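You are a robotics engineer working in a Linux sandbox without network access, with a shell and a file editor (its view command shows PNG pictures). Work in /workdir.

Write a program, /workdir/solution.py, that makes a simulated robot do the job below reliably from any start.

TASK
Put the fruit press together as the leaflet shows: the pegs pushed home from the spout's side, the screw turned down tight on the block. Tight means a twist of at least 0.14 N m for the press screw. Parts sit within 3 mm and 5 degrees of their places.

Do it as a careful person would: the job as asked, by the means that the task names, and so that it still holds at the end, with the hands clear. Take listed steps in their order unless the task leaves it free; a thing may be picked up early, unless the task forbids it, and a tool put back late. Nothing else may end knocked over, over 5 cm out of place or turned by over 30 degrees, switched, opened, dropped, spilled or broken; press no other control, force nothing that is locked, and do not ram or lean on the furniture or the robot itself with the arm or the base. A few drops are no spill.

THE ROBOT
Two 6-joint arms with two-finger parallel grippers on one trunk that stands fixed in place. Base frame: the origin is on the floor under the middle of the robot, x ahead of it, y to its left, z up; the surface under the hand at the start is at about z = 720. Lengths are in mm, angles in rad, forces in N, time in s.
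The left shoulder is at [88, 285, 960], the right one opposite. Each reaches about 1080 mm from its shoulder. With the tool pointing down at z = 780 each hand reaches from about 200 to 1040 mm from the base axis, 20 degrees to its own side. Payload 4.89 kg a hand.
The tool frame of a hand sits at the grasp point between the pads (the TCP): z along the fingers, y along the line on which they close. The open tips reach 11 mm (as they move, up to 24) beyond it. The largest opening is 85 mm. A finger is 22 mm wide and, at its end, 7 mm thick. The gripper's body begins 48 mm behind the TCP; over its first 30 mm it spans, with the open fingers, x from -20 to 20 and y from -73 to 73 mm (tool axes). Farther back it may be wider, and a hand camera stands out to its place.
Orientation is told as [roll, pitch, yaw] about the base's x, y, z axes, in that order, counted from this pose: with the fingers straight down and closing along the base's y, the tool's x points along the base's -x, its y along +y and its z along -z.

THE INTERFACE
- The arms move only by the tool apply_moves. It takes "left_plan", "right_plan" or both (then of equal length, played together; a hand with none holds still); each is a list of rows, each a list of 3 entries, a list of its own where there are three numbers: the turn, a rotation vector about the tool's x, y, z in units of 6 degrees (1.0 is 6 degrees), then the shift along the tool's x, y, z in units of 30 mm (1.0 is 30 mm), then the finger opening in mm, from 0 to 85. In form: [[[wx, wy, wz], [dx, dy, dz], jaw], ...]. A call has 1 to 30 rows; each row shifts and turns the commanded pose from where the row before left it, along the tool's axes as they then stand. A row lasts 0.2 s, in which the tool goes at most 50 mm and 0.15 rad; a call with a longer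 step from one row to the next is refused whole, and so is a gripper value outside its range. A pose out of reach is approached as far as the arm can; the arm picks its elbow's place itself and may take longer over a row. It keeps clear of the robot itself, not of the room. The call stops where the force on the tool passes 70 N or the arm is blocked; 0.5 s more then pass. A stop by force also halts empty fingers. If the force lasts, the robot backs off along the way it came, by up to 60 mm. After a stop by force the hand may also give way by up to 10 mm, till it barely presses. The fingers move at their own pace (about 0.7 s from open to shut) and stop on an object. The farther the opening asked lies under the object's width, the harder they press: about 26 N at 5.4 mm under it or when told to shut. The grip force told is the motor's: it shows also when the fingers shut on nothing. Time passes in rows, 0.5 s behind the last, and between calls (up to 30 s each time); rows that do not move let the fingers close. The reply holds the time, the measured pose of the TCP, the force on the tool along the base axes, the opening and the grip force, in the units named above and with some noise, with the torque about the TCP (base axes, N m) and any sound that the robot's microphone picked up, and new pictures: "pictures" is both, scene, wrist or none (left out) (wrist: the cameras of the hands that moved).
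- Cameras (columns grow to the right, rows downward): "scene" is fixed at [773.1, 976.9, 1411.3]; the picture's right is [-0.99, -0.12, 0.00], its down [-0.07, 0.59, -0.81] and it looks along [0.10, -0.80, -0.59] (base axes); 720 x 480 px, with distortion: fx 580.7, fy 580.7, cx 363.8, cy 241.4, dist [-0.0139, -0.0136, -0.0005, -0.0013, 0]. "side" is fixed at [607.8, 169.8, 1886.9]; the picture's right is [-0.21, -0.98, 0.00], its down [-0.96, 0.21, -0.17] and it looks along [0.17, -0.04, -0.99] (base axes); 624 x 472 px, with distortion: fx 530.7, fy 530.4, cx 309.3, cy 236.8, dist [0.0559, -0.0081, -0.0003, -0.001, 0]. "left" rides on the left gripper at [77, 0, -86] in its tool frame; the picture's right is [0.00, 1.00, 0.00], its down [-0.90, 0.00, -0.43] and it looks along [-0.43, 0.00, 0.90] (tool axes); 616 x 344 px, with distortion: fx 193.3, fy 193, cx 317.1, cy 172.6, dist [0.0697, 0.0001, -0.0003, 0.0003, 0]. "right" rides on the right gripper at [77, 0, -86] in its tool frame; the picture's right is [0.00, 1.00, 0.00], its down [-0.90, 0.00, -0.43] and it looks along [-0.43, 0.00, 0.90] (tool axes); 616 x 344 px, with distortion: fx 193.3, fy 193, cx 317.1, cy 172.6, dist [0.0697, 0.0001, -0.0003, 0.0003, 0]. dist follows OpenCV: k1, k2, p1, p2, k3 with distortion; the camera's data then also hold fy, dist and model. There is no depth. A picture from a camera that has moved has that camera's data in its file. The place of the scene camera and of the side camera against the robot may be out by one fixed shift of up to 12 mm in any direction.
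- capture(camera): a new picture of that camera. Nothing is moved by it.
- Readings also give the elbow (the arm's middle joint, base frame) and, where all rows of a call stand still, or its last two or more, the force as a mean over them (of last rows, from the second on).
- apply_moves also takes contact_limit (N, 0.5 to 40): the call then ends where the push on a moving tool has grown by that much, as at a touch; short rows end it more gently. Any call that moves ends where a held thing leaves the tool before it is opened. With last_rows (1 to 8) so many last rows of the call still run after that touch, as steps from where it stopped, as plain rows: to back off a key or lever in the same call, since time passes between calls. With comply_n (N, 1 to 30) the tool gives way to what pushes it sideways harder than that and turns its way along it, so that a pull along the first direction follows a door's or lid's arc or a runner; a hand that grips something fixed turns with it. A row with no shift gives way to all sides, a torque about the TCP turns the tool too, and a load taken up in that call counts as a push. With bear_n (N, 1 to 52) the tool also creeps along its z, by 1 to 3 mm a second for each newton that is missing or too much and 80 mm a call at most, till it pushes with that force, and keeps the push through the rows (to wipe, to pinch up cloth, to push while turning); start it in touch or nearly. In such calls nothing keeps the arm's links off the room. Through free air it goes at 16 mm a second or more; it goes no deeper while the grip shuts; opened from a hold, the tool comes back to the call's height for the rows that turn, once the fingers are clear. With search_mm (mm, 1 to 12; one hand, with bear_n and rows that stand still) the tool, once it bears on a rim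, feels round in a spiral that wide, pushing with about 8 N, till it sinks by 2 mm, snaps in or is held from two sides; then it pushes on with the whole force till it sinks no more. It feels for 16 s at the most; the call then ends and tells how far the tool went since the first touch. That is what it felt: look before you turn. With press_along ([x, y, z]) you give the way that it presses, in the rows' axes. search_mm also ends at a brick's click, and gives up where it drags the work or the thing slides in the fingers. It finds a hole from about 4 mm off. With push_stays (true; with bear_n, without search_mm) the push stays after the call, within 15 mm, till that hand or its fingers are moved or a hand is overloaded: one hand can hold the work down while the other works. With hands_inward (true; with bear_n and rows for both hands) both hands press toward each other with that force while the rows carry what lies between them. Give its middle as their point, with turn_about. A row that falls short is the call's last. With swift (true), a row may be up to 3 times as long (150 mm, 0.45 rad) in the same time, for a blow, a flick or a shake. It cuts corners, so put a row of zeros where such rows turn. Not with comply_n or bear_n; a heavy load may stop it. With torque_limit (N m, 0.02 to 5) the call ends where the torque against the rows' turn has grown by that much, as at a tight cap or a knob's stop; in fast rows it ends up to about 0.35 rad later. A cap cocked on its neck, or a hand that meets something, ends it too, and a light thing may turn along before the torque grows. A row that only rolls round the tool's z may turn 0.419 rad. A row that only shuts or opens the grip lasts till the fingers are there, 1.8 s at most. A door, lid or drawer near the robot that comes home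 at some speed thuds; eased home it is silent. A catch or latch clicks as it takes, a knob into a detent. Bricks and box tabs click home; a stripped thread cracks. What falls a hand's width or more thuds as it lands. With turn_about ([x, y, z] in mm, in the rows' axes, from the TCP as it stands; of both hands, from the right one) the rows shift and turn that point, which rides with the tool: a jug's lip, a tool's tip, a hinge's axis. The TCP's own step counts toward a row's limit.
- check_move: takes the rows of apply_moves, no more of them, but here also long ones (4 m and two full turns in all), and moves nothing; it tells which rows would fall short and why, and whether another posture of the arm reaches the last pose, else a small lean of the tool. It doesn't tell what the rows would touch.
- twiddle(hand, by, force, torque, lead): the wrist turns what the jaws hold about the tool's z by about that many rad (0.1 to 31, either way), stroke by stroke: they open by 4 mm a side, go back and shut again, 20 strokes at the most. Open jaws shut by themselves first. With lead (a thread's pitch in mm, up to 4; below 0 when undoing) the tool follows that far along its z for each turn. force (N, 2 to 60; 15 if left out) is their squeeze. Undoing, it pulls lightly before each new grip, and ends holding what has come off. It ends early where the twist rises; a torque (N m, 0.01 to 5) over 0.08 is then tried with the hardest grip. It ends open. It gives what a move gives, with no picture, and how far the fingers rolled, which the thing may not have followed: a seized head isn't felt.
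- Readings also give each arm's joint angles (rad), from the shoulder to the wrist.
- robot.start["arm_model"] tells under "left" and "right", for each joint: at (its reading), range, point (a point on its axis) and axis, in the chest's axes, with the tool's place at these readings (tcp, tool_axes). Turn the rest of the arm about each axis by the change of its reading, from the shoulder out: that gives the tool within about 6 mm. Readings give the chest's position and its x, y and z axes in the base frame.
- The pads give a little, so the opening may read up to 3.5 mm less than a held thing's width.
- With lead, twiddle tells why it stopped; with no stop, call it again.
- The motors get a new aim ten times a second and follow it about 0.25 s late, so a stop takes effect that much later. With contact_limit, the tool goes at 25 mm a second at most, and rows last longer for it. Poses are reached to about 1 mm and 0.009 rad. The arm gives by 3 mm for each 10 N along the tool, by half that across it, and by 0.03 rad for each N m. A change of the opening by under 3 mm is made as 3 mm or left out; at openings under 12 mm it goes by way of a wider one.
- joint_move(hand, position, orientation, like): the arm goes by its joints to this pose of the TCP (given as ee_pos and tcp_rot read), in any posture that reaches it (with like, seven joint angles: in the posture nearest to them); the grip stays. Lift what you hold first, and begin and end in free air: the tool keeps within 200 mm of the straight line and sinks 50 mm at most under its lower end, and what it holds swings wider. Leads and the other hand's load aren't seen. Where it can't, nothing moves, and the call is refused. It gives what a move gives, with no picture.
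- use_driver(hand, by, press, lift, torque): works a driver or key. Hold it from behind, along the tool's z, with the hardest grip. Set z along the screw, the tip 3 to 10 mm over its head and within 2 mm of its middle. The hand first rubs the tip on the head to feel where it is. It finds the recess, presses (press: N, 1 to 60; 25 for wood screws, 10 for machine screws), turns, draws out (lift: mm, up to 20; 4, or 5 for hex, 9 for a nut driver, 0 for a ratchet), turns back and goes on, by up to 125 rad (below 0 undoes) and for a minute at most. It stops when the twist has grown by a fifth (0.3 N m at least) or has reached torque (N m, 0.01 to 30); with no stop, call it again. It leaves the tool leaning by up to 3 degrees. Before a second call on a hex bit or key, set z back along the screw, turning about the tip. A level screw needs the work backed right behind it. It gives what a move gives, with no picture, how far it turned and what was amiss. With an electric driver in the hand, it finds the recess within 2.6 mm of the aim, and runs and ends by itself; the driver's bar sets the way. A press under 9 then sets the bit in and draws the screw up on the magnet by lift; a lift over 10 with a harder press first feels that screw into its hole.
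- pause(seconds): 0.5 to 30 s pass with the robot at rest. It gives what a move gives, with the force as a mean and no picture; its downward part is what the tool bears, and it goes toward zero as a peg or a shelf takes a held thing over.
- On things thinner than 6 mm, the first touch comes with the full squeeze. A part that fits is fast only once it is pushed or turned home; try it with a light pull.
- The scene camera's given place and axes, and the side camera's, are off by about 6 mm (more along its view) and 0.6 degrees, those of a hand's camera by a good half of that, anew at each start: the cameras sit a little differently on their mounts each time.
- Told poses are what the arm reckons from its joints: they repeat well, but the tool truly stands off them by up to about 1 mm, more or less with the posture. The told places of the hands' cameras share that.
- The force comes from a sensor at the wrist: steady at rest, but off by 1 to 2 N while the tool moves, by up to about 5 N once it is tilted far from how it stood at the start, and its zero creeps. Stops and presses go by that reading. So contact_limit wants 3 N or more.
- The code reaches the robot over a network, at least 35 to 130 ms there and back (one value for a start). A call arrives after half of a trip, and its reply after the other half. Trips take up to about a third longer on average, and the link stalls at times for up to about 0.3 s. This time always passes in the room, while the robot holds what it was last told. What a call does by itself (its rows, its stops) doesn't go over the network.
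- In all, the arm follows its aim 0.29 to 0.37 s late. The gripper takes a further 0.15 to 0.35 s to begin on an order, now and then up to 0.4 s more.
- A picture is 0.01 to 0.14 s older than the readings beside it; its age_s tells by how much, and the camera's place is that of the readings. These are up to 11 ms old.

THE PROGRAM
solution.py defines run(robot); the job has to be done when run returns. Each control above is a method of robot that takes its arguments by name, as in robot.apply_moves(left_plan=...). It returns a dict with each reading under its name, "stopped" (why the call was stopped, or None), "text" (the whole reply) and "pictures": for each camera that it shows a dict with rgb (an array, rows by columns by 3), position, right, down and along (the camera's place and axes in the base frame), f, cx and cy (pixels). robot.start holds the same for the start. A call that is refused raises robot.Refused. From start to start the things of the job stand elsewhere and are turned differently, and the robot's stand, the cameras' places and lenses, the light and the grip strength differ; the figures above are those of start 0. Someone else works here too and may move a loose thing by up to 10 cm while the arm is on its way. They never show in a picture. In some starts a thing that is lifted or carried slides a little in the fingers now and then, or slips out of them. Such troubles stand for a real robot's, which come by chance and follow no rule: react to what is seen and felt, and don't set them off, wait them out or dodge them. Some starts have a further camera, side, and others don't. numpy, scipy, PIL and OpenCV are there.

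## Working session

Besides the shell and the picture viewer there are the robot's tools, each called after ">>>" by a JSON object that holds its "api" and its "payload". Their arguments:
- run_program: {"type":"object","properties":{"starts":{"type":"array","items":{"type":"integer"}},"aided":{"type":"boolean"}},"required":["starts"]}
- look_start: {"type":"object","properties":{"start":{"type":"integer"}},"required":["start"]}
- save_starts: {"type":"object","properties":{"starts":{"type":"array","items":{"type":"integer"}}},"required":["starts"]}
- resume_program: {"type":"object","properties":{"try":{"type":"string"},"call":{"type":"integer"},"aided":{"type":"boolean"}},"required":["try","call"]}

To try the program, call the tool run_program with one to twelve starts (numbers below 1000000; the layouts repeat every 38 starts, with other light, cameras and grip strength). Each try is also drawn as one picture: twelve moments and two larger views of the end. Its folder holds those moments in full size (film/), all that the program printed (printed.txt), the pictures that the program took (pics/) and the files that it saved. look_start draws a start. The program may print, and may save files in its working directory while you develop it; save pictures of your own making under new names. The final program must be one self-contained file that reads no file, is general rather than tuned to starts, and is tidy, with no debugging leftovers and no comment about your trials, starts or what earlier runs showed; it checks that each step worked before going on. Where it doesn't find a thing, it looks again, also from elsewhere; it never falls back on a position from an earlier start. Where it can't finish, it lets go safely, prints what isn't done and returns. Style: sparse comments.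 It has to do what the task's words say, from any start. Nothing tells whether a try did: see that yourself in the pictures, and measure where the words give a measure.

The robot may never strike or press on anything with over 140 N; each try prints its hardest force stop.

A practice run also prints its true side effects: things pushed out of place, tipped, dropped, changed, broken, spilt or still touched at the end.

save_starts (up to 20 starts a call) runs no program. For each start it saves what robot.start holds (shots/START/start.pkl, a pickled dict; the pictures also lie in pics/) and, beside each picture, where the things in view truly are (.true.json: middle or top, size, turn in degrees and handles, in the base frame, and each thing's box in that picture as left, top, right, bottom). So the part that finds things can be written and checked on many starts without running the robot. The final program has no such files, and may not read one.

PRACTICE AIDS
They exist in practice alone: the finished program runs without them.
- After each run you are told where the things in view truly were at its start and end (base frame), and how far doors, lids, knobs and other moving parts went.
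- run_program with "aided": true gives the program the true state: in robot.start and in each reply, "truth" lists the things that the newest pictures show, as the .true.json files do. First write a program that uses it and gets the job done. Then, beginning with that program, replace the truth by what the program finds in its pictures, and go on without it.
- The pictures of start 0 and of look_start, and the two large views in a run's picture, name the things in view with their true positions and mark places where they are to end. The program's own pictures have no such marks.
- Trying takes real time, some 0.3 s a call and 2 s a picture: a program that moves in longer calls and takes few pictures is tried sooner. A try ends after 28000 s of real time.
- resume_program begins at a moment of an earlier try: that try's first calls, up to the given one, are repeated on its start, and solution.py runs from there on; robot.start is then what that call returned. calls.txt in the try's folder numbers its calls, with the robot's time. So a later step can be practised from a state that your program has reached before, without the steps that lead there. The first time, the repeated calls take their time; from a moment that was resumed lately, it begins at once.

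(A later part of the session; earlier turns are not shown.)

```bash
cd /workdir && sed -n 460,950p solution.py
```

```text
            last = waiting
        waiting = T
    return kept + straight(last, waiting, step, twist)


# ---------------------------------------------------------------- seeing

COLOURS = np.array([(62, 108, 110), (165, 115, 65), (150, 42, 36), (160, 160, 170), (85, 55, 44), (35, 22, 12), (0, 0, 0)])
# The way in which the colour changes from one material to another; by hue where shade or shine may mislead.
CHANGE = unit(COLOURS[None] - COLOURS[:, None])
for one, others, way in ((TABLE, [WOOD, RED, BROWN], (1, -0.55, -0.45)), (BROWN, [WOOD], (0.35, 0.45, -0.8)),
                         (METAL, [WOOD, RED], (0.75, -0.1, -0.65))):
    CHANGE[one, others], CHANGE[others, one] = unit(way), -unit(way)
CELL, VOXEL = 3.0, 6.0
GRID = np.stack(np.meshgrid(np.arange(300, 1350, CELL), np.arange(-800, 900, CELL), indexing="ij"), -1)

# Expected deviations of a pose: three shifts in mm, three turns in hundredths of a radian.
ON_TABLE = np.array([30, 30, 0, 0, 0, 30.0])
ANYHOW = np.array([15, 15, 15, 20, 20, 20.0])
STANDING = np.array([3, 3, 0.15, 0, 0, 3.0])
HELD_FAST = np.array([0.4, 0.15, 0.4, 0.3, 0.6, 0.3])
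SLID = np.array([1.2, 0.15, 6, 0.5, 6, 0.5])
SAGGED = np.array([1.5, 1.5, 6, 8, 6, 2.0])
MOUNT = np.array([4, 4, 6, 0.5, 0.5, 0.5])
# The share of its edges by which a part counts as found.
CONVINCING = collections.defaultdict(lambda: 0.55, peg=0.66)


def bump(x):
    return frame(x[:3], turn(x[3:] / 100))


def lookup(table, P):
    index = np.round((P[..., :2] - GRID[0, 0]) / CELL).astype(int)
    return table[np.clip(index[..., 0], 0, GRID.shape[0] - 1), np.clip(index[..., 1], 0, GRID.shape[1] - 1)]


def largest(mask):
    labels, count = ndimage.label(mask)
    return labels == 1 + np.argmax(np.bincount(labels.ravel())[1:]) if count else mask


def pixels(image, uv):
    uv = uv.astype(np.float32)
    return cv2.remap(image, uv[..., 0], uv[..., 1], cv2.INTER_LINEAR, borderMode=cv2.BORDER_REPLICATE)


@functools.lru_cache(None)
def template(kind, rest):
    """A part's footprint by the millimetre, with a ring of opposite weight round it."""
    shape = SHAPES[kind]
    span = np.arange(-int(shape.radius) - 20, int(shape.radius) + 21.0)
    inside = np.zeros((len(span),) * 2, bool)
    for height in (shape.level, 24, 40):
        P = np.stack(np.meshgrid(span, span, [height], indexing="ij"), -1)[:, :, 0]
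        inside |= shape.distance(apply(inv(shape.rests[rest]), P)) < 0.8
    outside = ndimage.distance_transform_edt(~inside)
    ring = (outside > 3) & (outside < 15)
    return cv2.blur((inside / inside.sum() - ring / ring.sum()).astype(np.float32), (3, 3))


def camera_pose(picture):
    u, _, vt = np.linalg.svd(np.array([picture["right"], picture["down"], picture["along"]], float).T)
    return frame(picture["position"], u @ vt)


class View:
    """A picture from a hand's camera, with both grippers masked out."""

    def __init__(self, picture, arm, other):
        self.arm, self.told = arm, camera_pose(picture)
        self.tool = self.told @ inv(arm.mount)
        self.f = np.array([picture["f"], picture.get("fy", picture["f"])], float)
        self.c = np.array([picture["cx"], picture["cy"]], float)
        self.dist = np.array(picture.get("dist", np.zeros(5)), float)
        self.image = cv2.GaussianBlur(np.asarray(picture["rgb"], np.float32), (0, 0), 0.6)
        self.hulls, self.balls = hand_hulls(arm.width), other.balls(other.pose, other.width)
        self.update()
        self.mask()

    def mask(self):
        hidden = np.zeros(self.image.shape[:2], np.uint8)
        for hull in self.hulls:
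            ahead = np.maximum(apply(self.back @ self.tool, hull), (-np.inf, -np.inf, 11))
            cv2.fillConvexPoly(hidden, cv2.convexHull(np.round(self.project(apply(self.pose, ahead))).astype(np.int32)), 1)
        for *centre, r in self.balls:
            C = apply(self.back, centre)
            if C[2] > 0.4 * norm(C) and C[2] > r + 10:
                size = (r + 4) * self.f[0] * norm(C) / C[2] ** 2
                cv2.circle(hidden, np.round(self.project(np.array(centre))).astype(int).tolist(), int(size), 1, -1)
        hidden[[0, -1]] = hidden[:, [0, -1]] = 1
        self.room = cv2.distanceTransform(1 - hidden, cv2.DIST_L2, 3)

    def update(self):
        self.pose = self.told @ bump(self.arm.correction)
        self.eye, self.back = self.pose[:3, 3], inv(self.pose)

    def project(self, P):
        C = apply(self.back, P)
        depth = np.maximum(C[..., 2], 1e-2)
        x, y = C[..., 0] / depth, C[..., 1] / depth
        r2 = np.minimum(x * x + y * y, 6)
        k1, k2, p1, p2, k3 = self.dist
        g = 1 + r2 * (k1 + r2 * (k2 + r2 * k3))
        uv = np.stack([x * g + 2 * p1 * x * y + p2 * (r2 + 2 * x * x), y * g + p1 * (r2 + 2 * y * y) + 2 * p2 * x * y], -1)
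        return np.where(C[..., 2:] > 10, np.clip(uv * self.f + self.c, -5e3, 5e3), -5e3)

    def shows(self, uv, margin):
        rows, columns = self.room.shape
        index = np.round(uv).astype(int)
        return self.room[np.clip(index[..., 1], 0, rows - 1), np.clip(index[..., 0], 0, columns - 1)] > margin

    def rays(self, uv):
        K = np.array([[self.f[0], 0, self.c[0]], [0, self.f[1], self.c[1]], [0, 0, 1]])
        xy = cv2.undistortPoints(uv.reshape(-1, 1, 2), K, self.dist).reshape(-1, 2)
        return unit(np.c_[xy, np.ones(len(xy))]) @ self.pose[:3, :3].T

    def bare(self):
        """How much each pixel looks like the blue-green table top."""
        r, g, b = np.moveaxis(self.image + 4, 2, 0)
        return np.clip(0.5 - (np.log(r / np.minimum(g, b * 1.15)) + 0.2) / 0.2, 0, 1)


def nearest(views, spot, count=4):
    return sorted(views, key=lambda v: norm(v.eye - spot) + 1e3 * (not v.shows(v.project(spot), 12)))[:count]


class World:
    """What is known of the table and of the parts on it."""

    def __init__(self):
        self.parts = [Part(kind) for kind in KIT]
        self.z = 720.0
        self.ground = np.ones(GRID.shape[:2], bool)
        self.inland = self.fixture_gap = np.full(GRID.shape[:2], 1e3)

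    def known(self):
        return [p for p in self.parts if p.pose is not None]

    def cast(self, eye, rays):
        """Depth, material and face that each ray meets first."""
        depth, face = np.full(len(rays), np.inf), np.full(len(rays), -1)
        ground = eye + rays * ((self.z - eye[2]) / np.minimum(rays[:, 2], -1e-3))[:, None]
        stuff = np.where(lookup(self.ground, ground), TABLE, OTHER)
        for n, part in enumerate(self.known()):
            to = part.middle() - eye
            near = np.flatnonzero(to @ to - (rays @ to) ** 2 < part.shape.radius ** 2)
            if not len(near):
                continue
            o, d = apply(inv(part.pose), eye), rays[near] @ part.pose[:3, :3]
            for m, solid in enumerate(part.shape.solids):
                t, side = solid.hit(o, d)
                first = t < depth[near]
                k = near[first]
                depth[k], stuff[k], face[k] = t[first], solid.stuff, (n * 20 + m) * 10 + side[first]
        return depth, stuff, face

    def outline(self, view, part):
        """The part's edges that the view should show, with the change of colour expected across each."""
        distance = norm(part.middle() - view.eye)
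        if distance > 520:
            return None
        eye, step = apply(inv(part.pose), view.eye), np.clip(distance / 65, 1.6, 6)
        edges = [(p, d, np.full(len(p), i)) for i, s in enumerate(part.shape.solids) if s.traced
                 for p, d in s.edges(eye, step)]
        P, D, solid = (np.concatenate(column) for column in zip(*edges))
        uv = view.project(apply(part.pose, P))
        along = view.project(apply(part.pose, P + 0.5 * D)) - uv
        keep = view.shows(uv, 3.5) & (norm(along, axis=1) * norm(P - eye, axis=1) > 0.12 * view.f[0])
        if keep.sum() < 6:
            return None
        P, solid, uv, normal = P[keep], solid[keep], uv[keep], unit(along[keep])[:, ::-1] * (1, -1)
        to = apply(part.pose, P) - view.eye
        beside = view.rays(np.vstack([uv + normal * s for s in (-2, -0.15, 0.15, 2)]))
        depth, stuff, face = (a.reshape(5, -1) for a in self.cast(view.eye, np.vstack([unit(to), beside])))
        a, b = stuff[2], stuff[3]
        keep = (depth[0] > norm(to, axis=1) - 1) & (face[2] != face[3]) & (stuff[1] == a) & (stuff[4] == b)
        vague = (a == b) | (a == OTHER) | (b == OTHER)
        return [column[keep] for column in (P, normal, CHANGE[a, b], vague, solid)] if keep.sum() >= 6 else None

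    @staticmethod
    def measure(view, part, outline, reach):
        """Offsets in pixels from the outline to the nearest fitting edges, and their contrasts."""
        P, normal, change, vague, _ = outline
        uv = view.project(apply(part.pose, P))
        s = np.arange(-reach - 1, reach + 1.01, 0.5)
        line = uv[:, None] + normal[:, None] * s[None, :, None]
        along = (normal[:, ::-1] * (1, -1))[:, None]
        profile = sum(pixels(view.image, line + along * q) for q in (-1.2, 0, 1.2)) / 3
        slope, s = profile[:, 2:] - profile[:, :-2], s[1:-1]
        e = np.where(vague[:, None], norm(slope, axis=2), np.einsum("nsc,nc->ns", slope, change))
        e = e * view.shows(line[:, 1:-1], 2) * 100 / np.maximum(profile.mean((1, 2)), 45)[:, None]
        peak = (e[:, 1:-1] >= e[:, :-2]) & (e[:, 1:-1] > e[:, 2:])
        j = np.argmax(e[:, 1:-1] * peak * np.exp(-0.5 * (s[1:-1] / reach) ** 2), 1)
        i = np.arange(len(j))
        before, top, after = e[i, j], e[i, j + 1], e[i, j + 2]
        offset = s[j + 1] + 0.25 * np.clip((before - after) / np.minimum(before - 2 * top + after, -1e-6), -1, 1)
        return offset, top * peak[i, j]

    def quality(self, views, part, tolerance=1.2):
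        """The share of the part's clear edges that the views confirm, and the weight of that evidence."""
        seen, found = np.zeros((2, len(part.shape.solids)))
        for view in views:
            outline = self.outline(view, part)
            if outline is not None:
                offset, contrast = self.measure(view, part, outline, 3)
                clear, solid = ~outline[3], outline[4]
                np.add.at(seen, solid, clear)
                np.add.at(found, solid, clear & (np.abs(offset) < tolerance) & (contrast > 4))
        weight = np.sqrt(seen)
        return (weight * found / np.maximum(seen, 1)).sum() / max(weight.sum(), 1e-6), weight.sum()

    def prefers(self, view, part, new, old):
        """By how much the view favours the new pose, judged by the edges that differ between the two."""
        gain = count = 0
        for part.pose in (new, old):
            outline = self.outline(view, part)
            if outline is not None:
                moved = view.project(apply(new, outline[0])) - view.project(apply(old, outline[0]))
                telling = np.abs((moved * outline[1]).sum(1)) > 1.3
                count += telling.sum()
                for part.pose, sign in ((new, 1), (old, -1)):
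                    offset, contrast = self.measure(view, part, outline, 3)
                    gain += sign * (np.clip(contrast / 10, 0, 1) * np.exp(-offset ** 2))[telling].sum()
        return gain / (count + 30)

    def fit(self, views, freedom, reaches=(9, 7, 5, 3, 2, 1.5), calibrate=False):
        """Moves parts, with what they carry, until their edges lie on those of the views.

        freedom maps each part to the deviations to expect.
        """
        parts = list(freedom)
        members = [(n, p) for n, part in enumerate(parts) for p in self.parts if part in (p, p.carrier)]
        arms = list({v.arm: 0 for v in views}) if calibrate else []
        spread = np.concatenate([*freedom.values(), *[MOUNT] * len(arms), [5 * calibrate]])
        total, outlines = np.zeros(len(spread)), {}
        pivots = [p.pivot() for p in parts]
        for number, reach in enumerate(reaches):
            H, g = np.zeros((len(spread), len(spread))), np.zeros(len(spread))
            for view, (n, part) in itertools.product(views, members):
                if number % 2 == 0:
                    outlines[view, part] = self.outline(view, part)
                outline = outlines[view, part]
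                if outline is None:
                    continue
                offset, contrast = self.measure(view, part, outline, reach)
                W = apply(part.pose, outline[0])
                uv = view.project(W)
                G = np.stack([((view.project(W + 0.1 * e) - uv) * outline[1]).sum(1) * 10 for e in np.eye(3)], 1)
                J = np.zeros((len(W), len(spread)))
                movers = [(n, pivots[n], 1)] + ([(len(parts) + arms.index(view.arm), view.pose, -1)] if arms else [])
                for k, F, sign in movers:
                    J[:, 6 * k:6 * k + 6] = sign * np.c_[G @ F[:3, :3], np.cross(W - F[:3, 3], G) @ F[:3, :3] / 100]
                J[:, -1] = G[:, 2]
                w = np.clip(contrast / 12, 0, 1) * (contrast > 3.5) * np.where(outline[3], 0.35, 1)
                w = w * (np.abs(G).max(1) < 20) / (1 + (offset / max(0.3 * reach, 0.5)) ** 2)
                H += J.T @ (J * w[:, None])
                g += J.T @ (w * offset)
            step = spread * np.linalg.solve(H * np.outer(spread, spread) + np.eye(len(spread)),
                                            spread * g - total / np.maximum(spread, 1e-9))
            total += step
            self.z += step[-1]
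            for n, part in enumerate(parts):
                part.pose = shifted(pivots[n] @ bump(step[6 * n:6 * n + 6]) @ inv(pivots[n]) @ part.pose, Z * step[-1])
            for n, arm in enumerate(arms, len(parts)):
                arm.correction = arm.correction + step[6 * n:6 * n + 6]
            for view in views:
                view.update()

    def rival(self, view, part, starts, freedom):
        """The best of the fits from these starts, and by how much the view prefers it to the present pose."""
        present, fits = part.pose, []
        for part.pose in starts:
            self.fit([view], {part: freedom}, (7, 5, 4, 3, 2, 2, 1.5))
            pose = part.pose
            fits.append((pose, self.prefers(view, part, pose, present)))
        part.pose = present
        return max(fits, key=lambda entry: entry[1])

    def occupancy(self, views, height):
        """For each cell, how far the views agree that something is there at this height; 1 where unseen."""
        P = np.dstack([GRID, np.full(GRID.shape[:2], self.z + height)])
        bare, weight = np.zeros((2, *GRID.shape[:2]))
        for view in views:
            uv = view.project(P)
            w = view.shows(uv, 4) * (200 / norm(P - view.eye, axis=2)) ** 3
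            bare += w * pixels(view.bare(), uv)
            weight += w
        return np.where(weight > 0.01, 1 - np.clip(bare / np.maximum(weight, 1e-9) * 1.8, 0, 1), 1).astype(np.float32)

    def footprint(self, part, margin):
        covered = np.zeros(GRID.shape[:2], bool)
        near = norm(GRID - part.middle()[:2], axis=2) < part.shape.radius + margin
        for height in (part.shape.level, 24, 40):
            covered[near] |= part.distance(np.c_[GRID[near], np.full(near.sum(), self.z + height)]) < margin
        return covered

    def map_table(self, views):
        top = np.argwhere(largest(ndimage.binary_opening(self.occupancy(views, 0) < 0.3, iterations=2)))
        if not len(top):
            raise Trouble("no table is in view")
        table = np.zeros(GRID.shape[:2], np.uint8)
        cv2.fillConvexPoly(table, cv2.convexHull(top[:, ::-1].astype(np.int32)), 1)
        self.ground, self.inland = table > 0, ndimage.distance_transform_edt(table) * CELL

    def map_fixtures(self, views):
        """Maps the leaflet, to be kept clear of: the one big thing on the table that is no part."""
        rest = (self.occupancy(views, 4) > 0.5) & (self.inland > 0)
        for part in self.known():
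            rest &= ~self.footprint(part, 30)
        rest = largest(ndimage.binary_opening(rest, iterations=12))
        self.ground = (self.inland > 0) & ~ndimage.binary_dilation(rest, iterations=3)
        if rest.any():
            self.fixture_gap = ndimage.distance_transform_edt(~rest) * CELL

    def guesses(self, part, occupied, count=8):
        """The poses on the table at which the part's footprint matches best."""
        shape, found = part.shape, []
        skip = 2 if shape.radius > 100 else 1
        occupied = cv2.blur(occupied, (2 * skip - 1,) * 2)[::skip, ::skip]
        half = int((shape.radius + 18) / (CELL * skip))
        for number, rest in enumerate(shape.rests):
            best, best_yaw = np.full(occupied.shape, -1.0), np.zeros(occupied.shape)
            plan = template(part.kind, number)
            for yaw in np.arange(0, shape.yaws + 1e-6, 8 / shape.radius):
                M = turn(Z * yaw)[:2, :2] * CELL * skip
                M = np.c_[M, len(plan) // 2 - M @ (half, half)]
                kernel = cv2.warpAffine(plan, M, (2 * half + 1,) * 2, flags=cv2.WARP_INVERSE_MAP | cv2.INTER_LINEAR)
                score = cv2.filter2D(occupied, -1, kernel * (CELL * skip) ** 2, borderType=cv2.BORDER_CONSTANT)
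                best_yaw[score > best] = yaw
                best = np.maximum(best, score)
            for i, j in np.argwhere((best == ndimage.maximum_filter(best, 13)) & (best > 0.25)):
                found.append((best[i, j], flat(*GRID[i * skip, j * skip], self.z, best_yaw[i, j]), rest))
        found.sort(key=lambda entry: -entry[0])
        turns = (0, np.pi) if shape.yaws > np.pi else (0,)
        return [[place @ spin(Z, t) @ rest for t in turns] for _, place, rest in found[:count]]

    def rested(self, part):
        """The pose in which the part comes to lie when it is let go just over the table."""
        shape = part.shape
        axis = {"peg": X, "screw": Z}.get(part.kind)
        if axis is not None:
            rest = shape.rests[0]
            yaw = heading(part.pose[:3, :3] @ axis) - heading(rest[:3, :3] @ axis)
        else:
            rest = max((r @ spin(Z, t) for r in shape.rests for t in (0, np.pi)), key=lambda r: r[2, :3] @ part.pose[2, :3])
            yaw = heading((part.pose[:3, :3] @ rest[:3, :3].T)[:, 0])
        pose = flat(0, 0, self.z, yaw) @ rest
        return shifted(pose, (part.middle() - part.middle(pose)) * (1, 1, 0))

    def propped(self, part):
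        """The nearest pose on the table that is halfway between upside down and upright."""
        R = part.pose[:3, :3]
        up = R @ max(HALFWAY[part.kind], key=lambda u: R[2] @ u)
        pose = frame(R=turn(unit(np.cross(up, Z)) * angle_between(up, Z)) @ R)
        across = (part.middle() - part.middle(pose))[:2]
        return shifted(pose, (*across, self.z - apply(pose, part.shape.points)[:, 2].min()))

    def freedom(self, part):
        tilts = np.array([0, 0, 1, 2, 2, 0]) * (part.kind == "screw")
        return ON_TABLE * (1, 1, 1, 1, 1, part.has_heading()) + tilts

    def detect(self, views, parts, tolerance=1.2):
        """Looks for these parts, of unknown place, on the table."""
        def best_fit(part, starts):
            near, fits = nearest(views, part.middle(starts[0])), []
            for part.pose in starts:
                self.fit(near, {part: self.freedom(part)})
                fits.append((*self.quality(near, part, tolerance), part.pose))
            return max(fits, key=lambda entry: (entry[0] - 0.4) * entry[1])

        maps, inner = {}, (self.inland > 12) & self.ground
        hidden = ndimage.maximum_filter(self.occupancy(views, 0) * inner, 7) * self.ground
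        for part in parts:
            level = part.shape.level
            if level not in maps:
                maps[level] = np.minimum(self.occupancy(views, level), hidden)
            occupied = maps[level].copy()
            for other in self.known():
                occupied[self.footprint(other, 7)] = 0
            best = (CONVINCING[part.kind], None)
            for variants in self.guesses(part, occupied):
                score, weight, pose = best_fit(part, variants)
                if 0.3 < score < 0.72:
                    yaw = heading(pose[:3, :3] @ part.shape.axis)
                    score, weight, pose = best_fit(part, [pose] + [shifted(pose, turn(Z * (yaw + a)) @ X * 9) for a in ROUND[::6]])
                if score > best[0] and weight > 7:
                    best = (score, pose)
                if best[0] > 0.72:
                    break
            part.pose = best[1]

    # ------------------------------------------------------------ parts that have fallen

    def surprise(self, view):
        """Two pictures: where something hides the table that no known part accounts for, and where it is bare."""
        rows, columns = view.room.shape
        uv = np.stack(np.meshgrid(np.arange(0.0, columns, 2), np.arange(0.0, rows, 2)), -1)
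        table = (self.cast(view.eye, view.rays(uv))[1] == TABLE).reshape(uv.shape[:2])
        table = ndimage.binary_erosion(table).repeat(2, 0).repeat(2, 1)[:rows, :columns]
        bare = view.bare()
        return np.dstack([table * (1 - bare), ndimage.minimum_filter(bare, 7)]).astype(np.float32) * (view.room > 4)[..., None]

    def evidence(self, views):
        """For each voxel, how much the views speak for an unknown thing there, and how far it would fall."""
        cells = ((self.inland > 0) & (norm(GRID, axis=2) < 1220))[::2, ::2]
        heights = self.z + np.arange(-1, 42) * VOXEL
        P = np.dstack([np.repeat(GRID[::2, ::2][cells][:, None], len(heights), 1), np.tile(heights, (cells.sum(), 1))])
        votes = np.zeros((*P.shape[:2], 2))
        for view in views:
            near = norm(P[:, 0, :2] - view.eye[:2], axis=1) < 520
            if near.any():
                weight = np.minimum((280 / norm(P[near] - view.eye, axis=2)) ** 2, 1)
                votes[near] += pixels(self.surprise(view), view.project(P[near])) * weight[..., None]
        score = (votes[..., 0] - 3 * votes[..., 1]) / (votes.sum(2) + 2) * (lookup(self.fixture_gap, P) > 50)
        room = np.min([P[..., 2] - self.z] + [part.distance(P) for part in self.known()], axis=0)
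        floor = np.maximum.accumulate(np.where(room < 2, heights, -np.inf), axis=1)
        volume = np.full((2, *cells.shape, len(heights)), -2, np.float32)
        volume[:, cells] = np.where(room < -2, -1, score), heights - floor
        return volume

    def hunches(self, views, part, count=8):
        """Poses, however tilted, in which the part best fills what the views cannot account for."""
        random, shape = np.random.default_rng(0), part.shape
        (score, fall), corner = self.evidence(views), np.append(GRID[0, 0], self.z - VOXEL)
        spots = corner + VOXEL * np.argwhere((score > 0.2) & (fall < shape.radius))
        if not len(spots):
            return []
        points = shape.points[random.choice(len(shape.points), 80)] - shape.middle
        levers = np.maximum(norm(points[:, None] * (1 - np.eye(3)), axis=2).max(0), 20)

        def rate(R, p):
            index = ((points @ R.transpose(0, 2, 1) + p[:, None] - corner) / VOXEL).transpose(2, 0, 1)
            filled, loose = (ndimage.map_coordinates(volume, index, order=1, cval=-2) for volume in (score, fall))
            return filled.mean(1) - np.maximum(loose.min(1) - 3, 0) / 50 - (p[:, 2] - self.z) / 2000

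        R = Rotation.from_quat(random.normal(size=(30000, 4))).as_matrix()
        p = random.choice(spots, len(R)) - (R @ random.choice(points, len(R))[..., None])[..., 0]
        best = np.argsort(-rate(R, p))[:700]
        R, p = R[best], p[best]
        rating = rate(R, p)
        for size in np.geomspace(16, 1.5, 200):
            twist, shift = random.normal(size=(2, *p.shape)) * size
            tried = R @ Rotation.from_rotvec(twist / levers).as_matrix(), p + shift / 2
            new = rate(*tried)
            better = new > rating
            R[better], p[better], rating[better] = tried[0][better], tried[1][better], new[better]
        chosen = []
        for k in np.argsort(-rating)[:(rating > 0.08).sum()]:
            if all(norm(p[k] - p[j]) > 15 or angle_between(R[k] @ shape.axis, R[j] @ shape.axis) > 0.3 for j in chosen):
                chosen.append(k)
        return [frame(p[k] - R[k] @ shape.middle, R[k]) for k in chosen[:count]]

    def trace(self, views, part, poses, least):
        """Fits the part freely from each of the poses, then reversed and rolled, and keeps the best fit."""
        def fitted(pose, free=True):
            part.pose = pose
            near = nearest(views, part.middle(), 6)
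            for reaches in ((9, 7, 5, 4), (5, 3, 2, 1.5)):
                self.fit(near, {part: ANYHOW if free else self.freedom(part)}, reaches)
            score, weight = self.quality(near, part)
            sunk = self.z - apply(part.pose, shape.points)[:, 2].min()
            return score * min(weight / 10, 1) + 0.05 * (not free) - 0.05 * max(sunk - 2, 0), part.pose

        shape, by_score = part.shape, operator.itemgetter(0)
        rolls = [spin(shape.axis, roll) for roll in ROUND[2::2] if shape.yaws]
        ends = [frame(shape.axis * shift) @ spin(Y, flip) for shift in (0, -20, 20) for flip in (0, np.pi)]
        best = max(map(fitted, poses), key=by_score)
        for turns in (ends, rolls, ends):
            best = max([best] + [fitted(best[1] @ frame(shape.middle) @ T @ frame(-shape.middle)) for T in turns], key=by_score)
        part.pose = best[1]
        score, part.pose = max(best, fitted(self.rested(part), False), key=by_score)
        if score < least or lookup(self.fixture_gap, part.middle()) < 40:
            part.pose = None

    def tell_ends(self, views, basket):
        """A basket looks alike from both ends, but for the edge of the pulp inside the open one."""
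        poses, votes = (basket.pose, basket.pose @ frame(Z * BASKET_TOP) @ spin(Y, np.pi)), [0, 0]
        for number, basket.pose in enumerate(poses):
            for view in views:
                outline = self.outline(view, basket)
                if outline is not None:
                    pulp = (outline[4] == 1) & (outline[0][:, 2] > PULP_TOP - 1)
                    votes[number] += np.sign(self.measure(view, basket, outline, 2)[1][pulp] - 4).sum()
        basket.pose = poses[np.argmax(votes)]


# ---------------------------------------------------------------- moving

def pointing(yaw, lean=0.0):
    """The tool's axes: straight down with the camera behind, leant ahead, then turned by yaw."""
```

```bash
cd /workdir && sed -n 950,1440p solution.py
```

```text
    """The tool's axes: straight down with the camera behind, leant ahead, then turned by yaw."""
    return turn(Z * yaw) @ turn(-Y * lean) @ DOWN


class Rig:
    """The two arms in the world that they see."""

    def __init__(self, robot):
        self.robot, self.world = robot, World()
        self.left, self.right = self.arms = [Arm(robot, name) for name in HANDS]
        for arm in self.arms:
            arm.mount = inv(arm.pose) @ camera_pose(robot.start["pictures"][arm.name])

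    def other(self, arm):
        return self.right if arm is self.left else self.left

    def note(self, reply):
        for arm in self.arms:
            arm.read(reply)
        return reply

    def play(self, plans, **options):
        """Runs {arm: poses} together. Returns why the call stopped early, if it did."""
        for first in range(0, max(map(len, plans.values())), 30):
            chunks = {arm: poses[first:first + 30] for arm, poses in plans.items()}
            rows = {arm.name + "_plan": arm.rows(chunk, arm.jaw) for arm, chunk in chunks.items()}
            reply = self.note(self.robot.apply_moves(pictures="none", **rows, **options))
            stopped = reply["stopped"] or ("out of reach" if "out of reach" in reply["text"] else None)
            for arm, chunk in chunks.items():
                arm.aim = arm.pose if stopped else chunk[-1]
            if stopped:
                if "left the tool" in stopped:
                    self.rest(1.0)
                return stopped
        return None

    def check_grip(self, arm):
        part = arm.held
        if part and arm.width < max(arm.held_width - 11, 1.5):
            arm.held = None
            part.hand_over(None, None)
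            raise Trouble(f"the {part.kind} slipped out of the {arm.name} hand")

    def line(self, arm, goal, step=30.0, **options):
        stopped = self.play({arm: straight(arm.aim, goal, step)}, **options)
        self.check_grip(arm)
        return stopped

    def move(self, arm, goal, step=30.0):
        """A straight move through free air."""
        if self.line(arm, goal, step) and gap(arm.pose, goal)[0] > 3:
            raise Trouble(f"the {arm.name} arm was stopped on its way")

    def settle(self, arm, goal):
        """Like move, and takes out what error is left."""
        self.move(arm, goal)
        for _ in range(3):
            d, a = gap(arm.pose, goal)
            if d < 0.35 and a < rad(0.3):
                break
            arm.aim = arm.pose
            self.move(arm, goal)
        arm.aim = arm.pose

    def rest(self, seconds=0.5):
        self.note(self.robot.pause(seconds=seconds))

    def set_jaw(self, arm, opening):
        arm.jaw = float(np.clip(opening, 0, 85))
        self.play({arm: [arm.aim]})

    def see(self, arm):
        view = View(self.robot.capture(camera=arm.name)["pictures"][arm.name], arm, self.other(arm))
        arm.pose = view.tool
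        return view

    def clearance(self, arm, poses, opening, load=None, ignore=(), alone=False):
        """For each pose, the room between the arm with its load and everything else."""
        balls = np.array([arm.balls(T, opening) for T in poses])
        if load:
            points = np.array([apply(T @ load.local, load.shape.points) for T in poses])
            balls = np.concatenate([balls, np.dstack([points, np.zeros(points.shape[:2])])], 1)
        P, r, world = balls[..., :3], balls[..., 3], self.world
        room = P[..., 2] - world.z - r + 8 * (r == 0)
        room = np.minimum(room, np.maximum(lookup(world.fixture_gap, P), P[..., 2] - world.z - 280) - r)
        for part in world.known():
            if part not in ignore and not (load and load in (part, part.carrier)):
                room = np.minimum(room, part.distance(P) - r)
        if not alone:
            other = self.other(arm)
            theirs = other.balls(other.pose, other.width)
            theirs = theirs[theirs[:, 3] > 10]
            apart = cdist(P.reshape(-1, 3), theirs[:, :3]) - theirs[:, 3]
            room = np.minimum(room, apart.min(1).reshape(r.shape) - r - 20)
        return room.min(1)

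    def raised(self, arm, T, height):
        """The pose at this height, drawn toward the shoulder as far as the reach demands."""
        inward = unit((arm.origin - T[:3, 3]) * (1, 1, 0))
        for back in range(0, 300, 12):
            up = shifted(T, Z * max(height - T[2, 3], 0) + inward * back)
            if arm.solve(up)[1] > 6:
                return up
        return T

    def leg(self, arm, A, B, way):
        """Dense poses from A to B, along a straight line, the long way round or by the joints."""
        if way == "joints":
            a, b = arm.solve(A)[0], arm.solve(B)[0]
            n = 2 + int(max(np.abs(b - a) * (45, 45, 35, 16, 16, 16)))
            return [arm.chain(a + (b - a) * s)[0] for s in np.linspace(0, 1, n)[1:]]
        w = rotvec(B[:3, :3] @ A[:3, :3].T)
        if way == "round" and norm(w) > 1:
            w = w - unit(w) * 2 * np.pi
        n = 2 + int(max(gap(A, B)[0] / 18, norm(w) / 0.06))
        return [frame(A[:3, 3] * (1 - s) + B[:3, 3] * s, turn(w * s) @ A[:3, :3]) for s in np.linspace(0, 1, n)[1:]]

    def detours(self, arm, start, goal):
        """Corners of ways to the goal, the plainest first: up and over, nearer the shoulder, wider round the press."""
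        yield [start, goal]
        top, base = max(start[2, 3], goal[2, 3]), self.world.parts[0].pose
        for wide, back, lift in itertools.product((0, 60, 130), (0, 130, 260), (0, 40, 80, 130, 190, 260)):
            rings = [[start, goal]]
            if wide and base is not None:
                rings.append([shifted(T, unit((T - base)[:3, 3] * (1, 1, 0)) * wide + Z * 10) for T in rings[-1]])
            rings.append([self.raised(arm, T, top + lift) for T in rings[-1]])
            if back:
                rings.append([shifted(T, unit((arm.origin - T[:3, 3]) * (1, 1, 0)) * back) for T in rings[-1]])
            yield [ring[0] for ring in rings] + [ring[1] for ring in rings[::-1]]

    def low_ways(self, arm, start, goal):
        """Corners of ways that take the load low over the table to a spot beside the goal."""
        heights = [apply(T @ arm.held.local, arm.held.shape.points)[:, 2].min() - self.world.z for T in (start, goal)]
        for out, side, low, over in itertools.product((100, 160, 240), ROUND[::2], (45, 72, 115), (0, 30, 70, 190)):
            beside = shifted(goal, turn(Z * side) @ X * out)
            yield [start, shifted(start, Z * max(low - heights[0], 0)), shifted(beside, Z * (low - heights[1])),
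                   shifted(beside, Z * over), shifted(goal, Z * over), goal]

    def peril(self, load, corners):
        """Grows with the length of a way, the load's height on it and the nearness of the edge that it could bounce to."""
        total, press = 0, self.world.parts[0].middle()
        for A, B in zip(corners, corners[1:]):
            P = np.linspace(load.middle(A @ load.local), load.middle(B @ load.local), 9)
            height = P[:, 2] - self.world.z
            landing = P + unit((P - press) * (1, 1, 0)) * 0.8 * height[:, None]
            harm = (height + 30) * (1 + 150 / (lookup(self.world.inland, landing) + 30))
            total += harm.mean() * np.dot(gap(A, B), (1, 150))
        return total

    def route(self, arm, goal, opening):
        """The legs of the first way that has room enough, or else of the roomiest."""
        start, load, checked = arm.aim, arm.held, {}
        ends = self.clearance(arm, [start, goal], opening, load)
        least_slack = min(2, arm.slack(start) - 1, arm.slack(goal) - 1)

        def check(A, B):
            for way in ("line", "round" if load and load.kind in ("base", "basket") else "joints"):
                poses = self.leg(arm, A, B, way)
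                q = np.array([arm.solve(T)[0] for T in [A] + poses])
                if np.abs(np.diff(q, axis=0)).max() < 0.3 and min(map(arm.slack, poses)) > least_slack:
                    away = np.array([[np.dot(gap(T, end), (1, 150)) for end in (start, goal)] for T in poses[::-2]])
                    room = self.clearance(arm, poses[::-2], opening, load)
                    if room.min() > min(4, ends.min() - 3):
                        return (room - np.minimum(16 if load else 22, (ends - 2 + 0.08 * away).min(1))).min(), poses
                    break
            return -np.inf, None

        ways, best = self.detours(arm, start, goal), (-np.inf, None)
        if load:
            ways = sorted([*ways, *self.low_ways(arm, start, goal)], key=functools.partial(self.peril, load))
        for corners in ways:
            spare, legs = np.inf, []
            for A, B in zip(corners, corners[1:]):
                if spare > best[0] and not np.allclose(A, B):
                    key = A.tobytes() + B.tobytes()
                    if key not in checked:
                        checked[key] = check(A, B)
                    spare = min(spare, checked[key][0])
                    legs.append(checked[key][1])
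            if spare >= 0:
                return legs
            best = max(best, (spare, legs), key=lambda entry: entry[0])
        if best[1] is None:
            raise Trouble(f"the {arm.name} arm has no free way")
        return best[1]

    def travel(self, arm, goal, jaw=None):
        """Goes to the goal round whatever is in the way."""
        arm.aim = arm.pose
        if jaw is not None:
            arm.jaw = jaw
        step, twist = (24, 0.09) if arm.held else (44, 0.14)
        poses, last = [], arm.aim
        for leg in self.route(arm, goal, max(arm.width, arm.jaw)):
            poses += thinned(last, leg, step, twist) + [leg[-1]]
            last = leg[-1]
        stopped = self.play({arm: poses or [goal]})
        self.check_grip(arm)
        if stopped and gap(arm.pose, goal)[0] > 3:
            raise Trouble(f"the {arm.name} arm was stopped on its way")

    def park(self, arm):
        home = frame((450, arm.side * 560, self.world.z + 290), pointing(0))
        if gap(arm.pose, home)[0] > 20:
            self.travel(arm, home)


# ---------------------------------------------------------------- finding the parts

# x, y (for the left arm), height over the table, yaw and lean in degrees.
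STATIONS = np.array([(620, 520, 200, 0, -15), (830, 520, 180, -80, -5), (840, 330, 170, 0, 15), (640, 280, 170, 85, 5),
                     (630, 90, 190, 0, -15), (810, 130, 170, -75, 22), (820, 60, 170, 45, 15)])
DETOURS = np.array([(0, 0, 0, 0, 0), (40, 70, -15, 35, 5), (-50, -60, 20, -35, 10)])


class Watcher(Rig):
    def __init__(self, robot):
        super().__init__(robot)
        self.base = self.world.parts[0]
        self.tours, self.calibrated, self.doubted = 0, False, []

    def loose(self):
        return [p for p in self.world.known() if p is not self.base and not p.carrier]

    def tour(self):
        views, stations = [], STATIONS + DETOURS[self.tours % len(DETOURS)]
        self.tours += 1
        for arm in self.arms:
            self.park(self.other(arm))
            for x, y, height, yaw, lean in stations:
                for extra in (0, 60, 120, 180):
                    T = frame((x, y * arm.side, self.world.z + height), pointing(rad(yaw) * arm.side, rad(lean)))
                    T = self.raised(arm, T, T[2, 3] + extra)
                    if arm.slack(T) > 3 and self.clearance(arm, [T], 40)[0] > 25:
                        self.travel(arm, T, 40)
                        views.append(self.see(arm))
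                        break
        return views

    def first_look(self, views):
        """Finds all parts and, by them, learns how the cameras sit on their mounts."""
        world = self.world
        for _ in range(5):
            rough = len(world.known()) < 7
            for part in world.parts:
                part.pose = None
            before = np.array([arm.correction for arm in self.arms])
            world.map_table(views)
            world.detect(views, [p for p in world.parts if p.kind != "screw" or not rough], 4.0 if rough else 1.2)
            reaches = (12, 10, 8, 7, 6, 5, 4, 3) if rough else (6, 4, 3, 2, 2, 1.5)
            for _ in range(2):
                world.fit(views, {p: world.freedom(p) for p in world.known()}, reaches, calibrate=True)
            for view in views:
                view.mask()
            change = np.abs([arm.correction for arm in self.arms] - before).max()
            self.calibrated = not rough and len(world.known()) > 6 and change < 1
            if self.calibrated:
                break
        world.detect(views, [p for p in world.parts if p.pose is None])
        world.map_fixtures(views)

    def still_there(self, views, part, least=0.45):
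        """Refines the place of a part that stands on the table, and tells whether the views confirm it."""
        before = part.pose
        self.world.fit(views, {part: self.world.freedom(part)})
        confirmed = self.world.quality(views, part)[0] >= least
        if not confirmed:
            part.pose = before
        return confirmed

    def inspect(self, part):
        """Close views of the place where the part seems to be, from different sides."""
        world, spot, options = self.world, part.middle(), []
        points = apply(part.pose, part.shape.points)
        for arm, yaw, lean in itertools.product(self.arms, ROUND[::2], rad((-5, 20, 45))):
            for distance in np.array([70, 130]) + 0.8 * part.shape.radius:
                T = frame(spot, pointing(yaw, lean)) @ frame((-44, 0, -distance))
                if arm.slack(T) > 6 and self.clearance(arm, [T], 85, alone=True)[0] > 25:
                    eye = (T @ arm.mount)[:3, 3]
                    depth = world.cast(eye, unit(points - eye))[0]
                    seen = np.mean(depth > norm(points - eye, axis=1) - 12)
                    options.append((seen / (distance + 100) * (1 + (arm.side * spot[1] > 0)), eye - spot, arm, T))
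                    break
        chosen, views = [], []
        for _ in range(min(4, len(options))):
            chosen.append(max(options, key=lambda o: o[0] * min([0.9] + [angle_between(o[1], c[1]) for c in chosen])))
        for _, _, arm, T in chosen:
            with contextlib.suppress(Trouble):
                self.park(self.other(arm))
                self.travel(arm, T, 85)
                views.append(self.see(arm))
        return views

    def search(self, views, part):
        """Looks closely for a part that has fallen and may lean on something or lie on its side."""
        poses = self.world.hunches(views, part)[:1] if part.pose is None else [part.pose]
        if poses:
            part.pose = poses[0]
            views += self.inspect(part)
            part.pose = None
            self.world.trace(views, part, poses + self.world.hunches(views, part), CONVINCING[part.kind] + 0.05)

    def look_again(self, views):
        world, site = self.world, self.base.pose
        for part in [p for p in world.known() if not p.carrier]:
            least = 0.45 if part is self.base else 0.6
            if part in self.doubted or not self.still_there(nearest(views, part.middle(), 6), part, least):
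                part.pose = None
        self.doubted = []
        for part in [p for p in world.parts if p.pose is None and not p.carrier]:
            world.detect(views, [part])
            if part is self.base:
                if part.pose is None and any(p.step for p in world.parts):
                    part.pose = site
            elif part.pose is None or world.quality(nearest(views, part.middle()), part)[0] < 0.85:
                self.search(views, part)
            if part.kind == "basket" and part.pose is not None:
                world.tell_ends(self.inspect(part), part)

    def take_stock(self):
        views = []
        for _ in DETOURS:
            views += self.tour()
            if self.calibrated or any(p.step for p in self.world.parts):
                self.look_again(views)
            else:
                self.first_look(views)
            if all(p.pose is not None for p in self.world.parts if p.kind != "stand"):
                return


# ---------------------------------------------------------------- planning grips and places

Grip = collections.namedtuple("Grip", "tool width opening cost")
Plan = collections.namedtuple("Plan", "score arm grip goal")
# Poses in which a part may end, the shift from which it gets there, and an extra cost for each grip.
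Seat = collections.namedtuple("Seat", "goals entry wish")
APPROACH, LIFT = 45, 45


def pinches(kind, up):
    """Where to pinch a part: point, closing axis, width, depth of the pads, leans and a cost."""
    leans = (0, -15, 15, -30, 30, -45, 45, -58, 58)
    if kind == "post":
        for closing, width, tenon in ((X, 26, 16), (Y, 35, 22)):
            for z in (114, 98, 130, 75, 155):
                yield (0, 0, z), closing, width, 14, leans, abs(z - 114) / 6
            for z in (20, 190):
                yield (0, 0, z), closing, tenon, 9, leans, 25
    elif kind == "beam":
        for x in (0, -15, 15, -35, 35, -65, 65):
            yield (x, 0, 16), Y, 48, 12, leans, abs(x) / 2
            if abs(x) > 30:
                yield (x, 0, 15), Z, 30, 12, leans, abs(x) / 2 + 5
    elif kind == "peg":
        yield (-17, 0, 0), unit(np.cross(up, X)), 17, 7, leans + (-22, 22), 0
        for x in (16, 36):
            yield (x, 0, 0), unit(np.cross(up, X)), 7.6, 6, leans, 20
    elif kind == "screw":
        yield (0, 0, KNOB), unit(np.cross(up, Z)), 56, 12, leans, 0
        for z in (78, 62):
            yield (0, 0, z), unit(np.cross(up, Z)), 12, 7, leans, 20
        for lean in leans:
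            yield (0, 0, KNOB), Z, 16, 11 * abs(np.sin(rad(lean))) - 13 * np.cos(rad(lean)), [lean], 20
    else:
        fallen = up[2] < 0.5
        for radial in np.c_[np.cos(ROUND), np.sin(ROUND), 0 * ROUND]:
            if kind == "block" and radial[1] >= 0:
                yield (0, 0, 34), radial, 34, 12, leans, 0
                if fallen:
                    yield (0, 0, 6), radial, 69, 10, leans, 10
            elif kind == "basket":
                yield radial * 38.5 + Z * 71, radial, 7, 12, leans, 0
                # The fingers only just span a basket, and only between its hoops or at its very bottom.
                if up[2] < -0.8 and radial[1] >= 0:
                    yield (0, 0, 0), radial, 83, 9, leans[5:], 10
                elif fallen and radial @ up > 0.98:
                    yield Z * 40, np.cross(Z, radial), 83, 6, leans, 10
            elif kind == "base" and angle_between(radial, Y) > rad(25):
                yield radial * 51.7 + Z * 80, radial, 4, 10, leans, 0


def grips(part, pose, table):
    """Tool poses in the part's frame for taking it where it lies."""
    up = pose[2, :3]
    for point, closing, width, depth, leans, cost in pinches(part.kind, up):
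        if abs(closing @ up) > 0.75:
            continue
        height = apply(pose, point)[2] - table
        for lean, across in itertools.product(rad(leans), (closing, -closing)):
            along = unit(np.cross(across, up))
            approach = np.sin(lean) * along - np.cos(lean) * np.cross(along, across)
            corner = 11 * abs(np.sin(lean))
            sink = min((depth - corner) / np.cos(lean), (height - 1.8 - corner) / np.cos(lean))
            axes = np.array([np.cross(across, approach), across, approach]).T
            tool = frame(point + approach * (sink - tip_reach(width)), axes)
            yield Grip(tool, width, min(width + 18, 85), cost + 12 * lean ** 2)


def spot_on_table(part, pose):
    return Seat([pose] if part.shape.yaws else [pose @ spin(Z, a) for a in ROUND[::2]], Z * 25, None)


def backed(T, distance):
    return T @ frame((0, 0, -distance))


class Planner(Watcher):
    def __init__(self, robot):
        super().__init__(robot)
        self.failed = []
        self.ceiling = np.full(GRID.shape[:2], 300.0)

    def merit(self, arm, poses, opening, part):
        """How comfortable a set of tool poses is; None if one is out of reach or touches something."""
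        slack = min(map(arm.slack, poses))
        if slack < 4:
            return None
        room = self.clearance(arm, poses, opening, ignore=[part], alone=True).min()
        across = max(-arm.side * poses[0][1, 3] - 100, 0)
        return None if room < 2.5 else min(slack, 30) / 3 + min(room, 14) - across / 30

    def plan(self, part, seat, pose=None):
        """The best arm, grip and goal (its number) for taking the part to the seat, or None."""
        pose = part.pose if pose is None else pose
        picks = []
        for grip in grips(part, pose, self.world.z):
            cost, T = grip.cost + (seat.wish(grip) if seat.wish else 0), pose @ grip.tool
            if cost == np.inf or all(goal[2] @ grip.tool[:, 2] > 0.2 for goal in seat.goals):
                continue
            balls = hand_balls(grip.opening)
            swept = np.array([apply(backed(grip.tool, back), balls[:, :3]) for back in (0, 12, 24)])
            if (part.shape.distance(swept) < balls[:, 3] * 1.15).any():
                continue
            for arm in self.arms:
                for less in (0, 10) if grip.opening > grip.width + 15 else (0,):
                    merit = self.merit(arm, [T, backed(T, APPROACH), shifted(T, Z * LIFT)], grip.opening - less, part)
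                    if merit is not None:
                        merit -= 8 * sum(a is arm and np.less(gap(T, F), (12, 0.2)).all() for a, F in self.failed)
                        picks.append((merit - cost - less, arm, grip._replace(opening=grip.opening - less)))
                        break
        picks.sort(key=lambda pick: -pick[0])
        best = None
        for number, (score, arm, grip) in enumerate(picks):
            if best and (score + 24 < best.score or number > 60):
                break
            start = arm.solve(pose @ grip.tool)[0]
            for index, goal in enumerate(seat.goals):
                T = goal @ grip.tool
                effort = np.abs(arm.solve(T)[0] - start)[3:].sum()
                if best and score + 24 - effort < best.score:
                    continue
                merit = self.merit(arm, [T, shifted(T, seat.entry), backed(T, 35)], grip.opening - 6, part)
                if merit is not None and (not best or score + merit - effort > best.score):
                    best = Plan(score + merit - effort, arm, grip, index)
        return best

    def free_spots(self, part, lying):
        """Poses like this one elsewhere on the table, with room for the part and the fingers, the handiest first."""
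        world = self.world
        top = apply(lying, part.shape.points)[:, 2].max() - world.z
        taken = (world.inland == 0) | (self.ceiling < top + 5) | (world.fixture_gap < 30)
        for other in world.known():
            if other is not part:
                taken |= world.footprint(other, 6)
        room = ndimage.distance_transform_edt(~taken) * CELL
        cells = GRID[::8, ::8].reshape(-1, 2)
        cells = cells[(lookup(room, cells) > 25) & (norm(cells, axis=1) < 1010)]
        here = part.middle()
        lying = shifted(lying, -here * (1, 1, 0))
        spots = []
        for yaw in ROUND[::2] if part.has_heading() else (0,):
            outline = apply(spin(Z, yaw) @ lying, part.shape.points)[:, :2]
            gaps = lookup(room, cells[:, None] + outline).min(1)
            for cell, width in zip(cells[gaps > 16], gaps[gaps > 16]):
                cost = norm(cell - here[:2]) + 30 * abs(wrap(yaw)) + 7 * max(36 - width, 0) + 2 * max(norm(cell) - 850, 0)
                spots.append((cost, cell, yaw))
        offered = []
        for _, cell, yaw in sorted(spots, key=lambda spot: spot[0]):
            if len(offered) < 40 and all(norm(cell - c) > 70 or abs(wrap(yaw - y)) > 0.9 for c, y in offered):
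                offered.append((cell, yaw))
                yield flat(*cell, 0, yaw) @ lying


# ---------------------------------------------------------------- taking and putting

class Handler(Planner):
    def confirm(self, arm, part):
        if not self.still_there([self.see(arm)], part):
            raise Trouble(f"the {part.kind} is not where it was")
```

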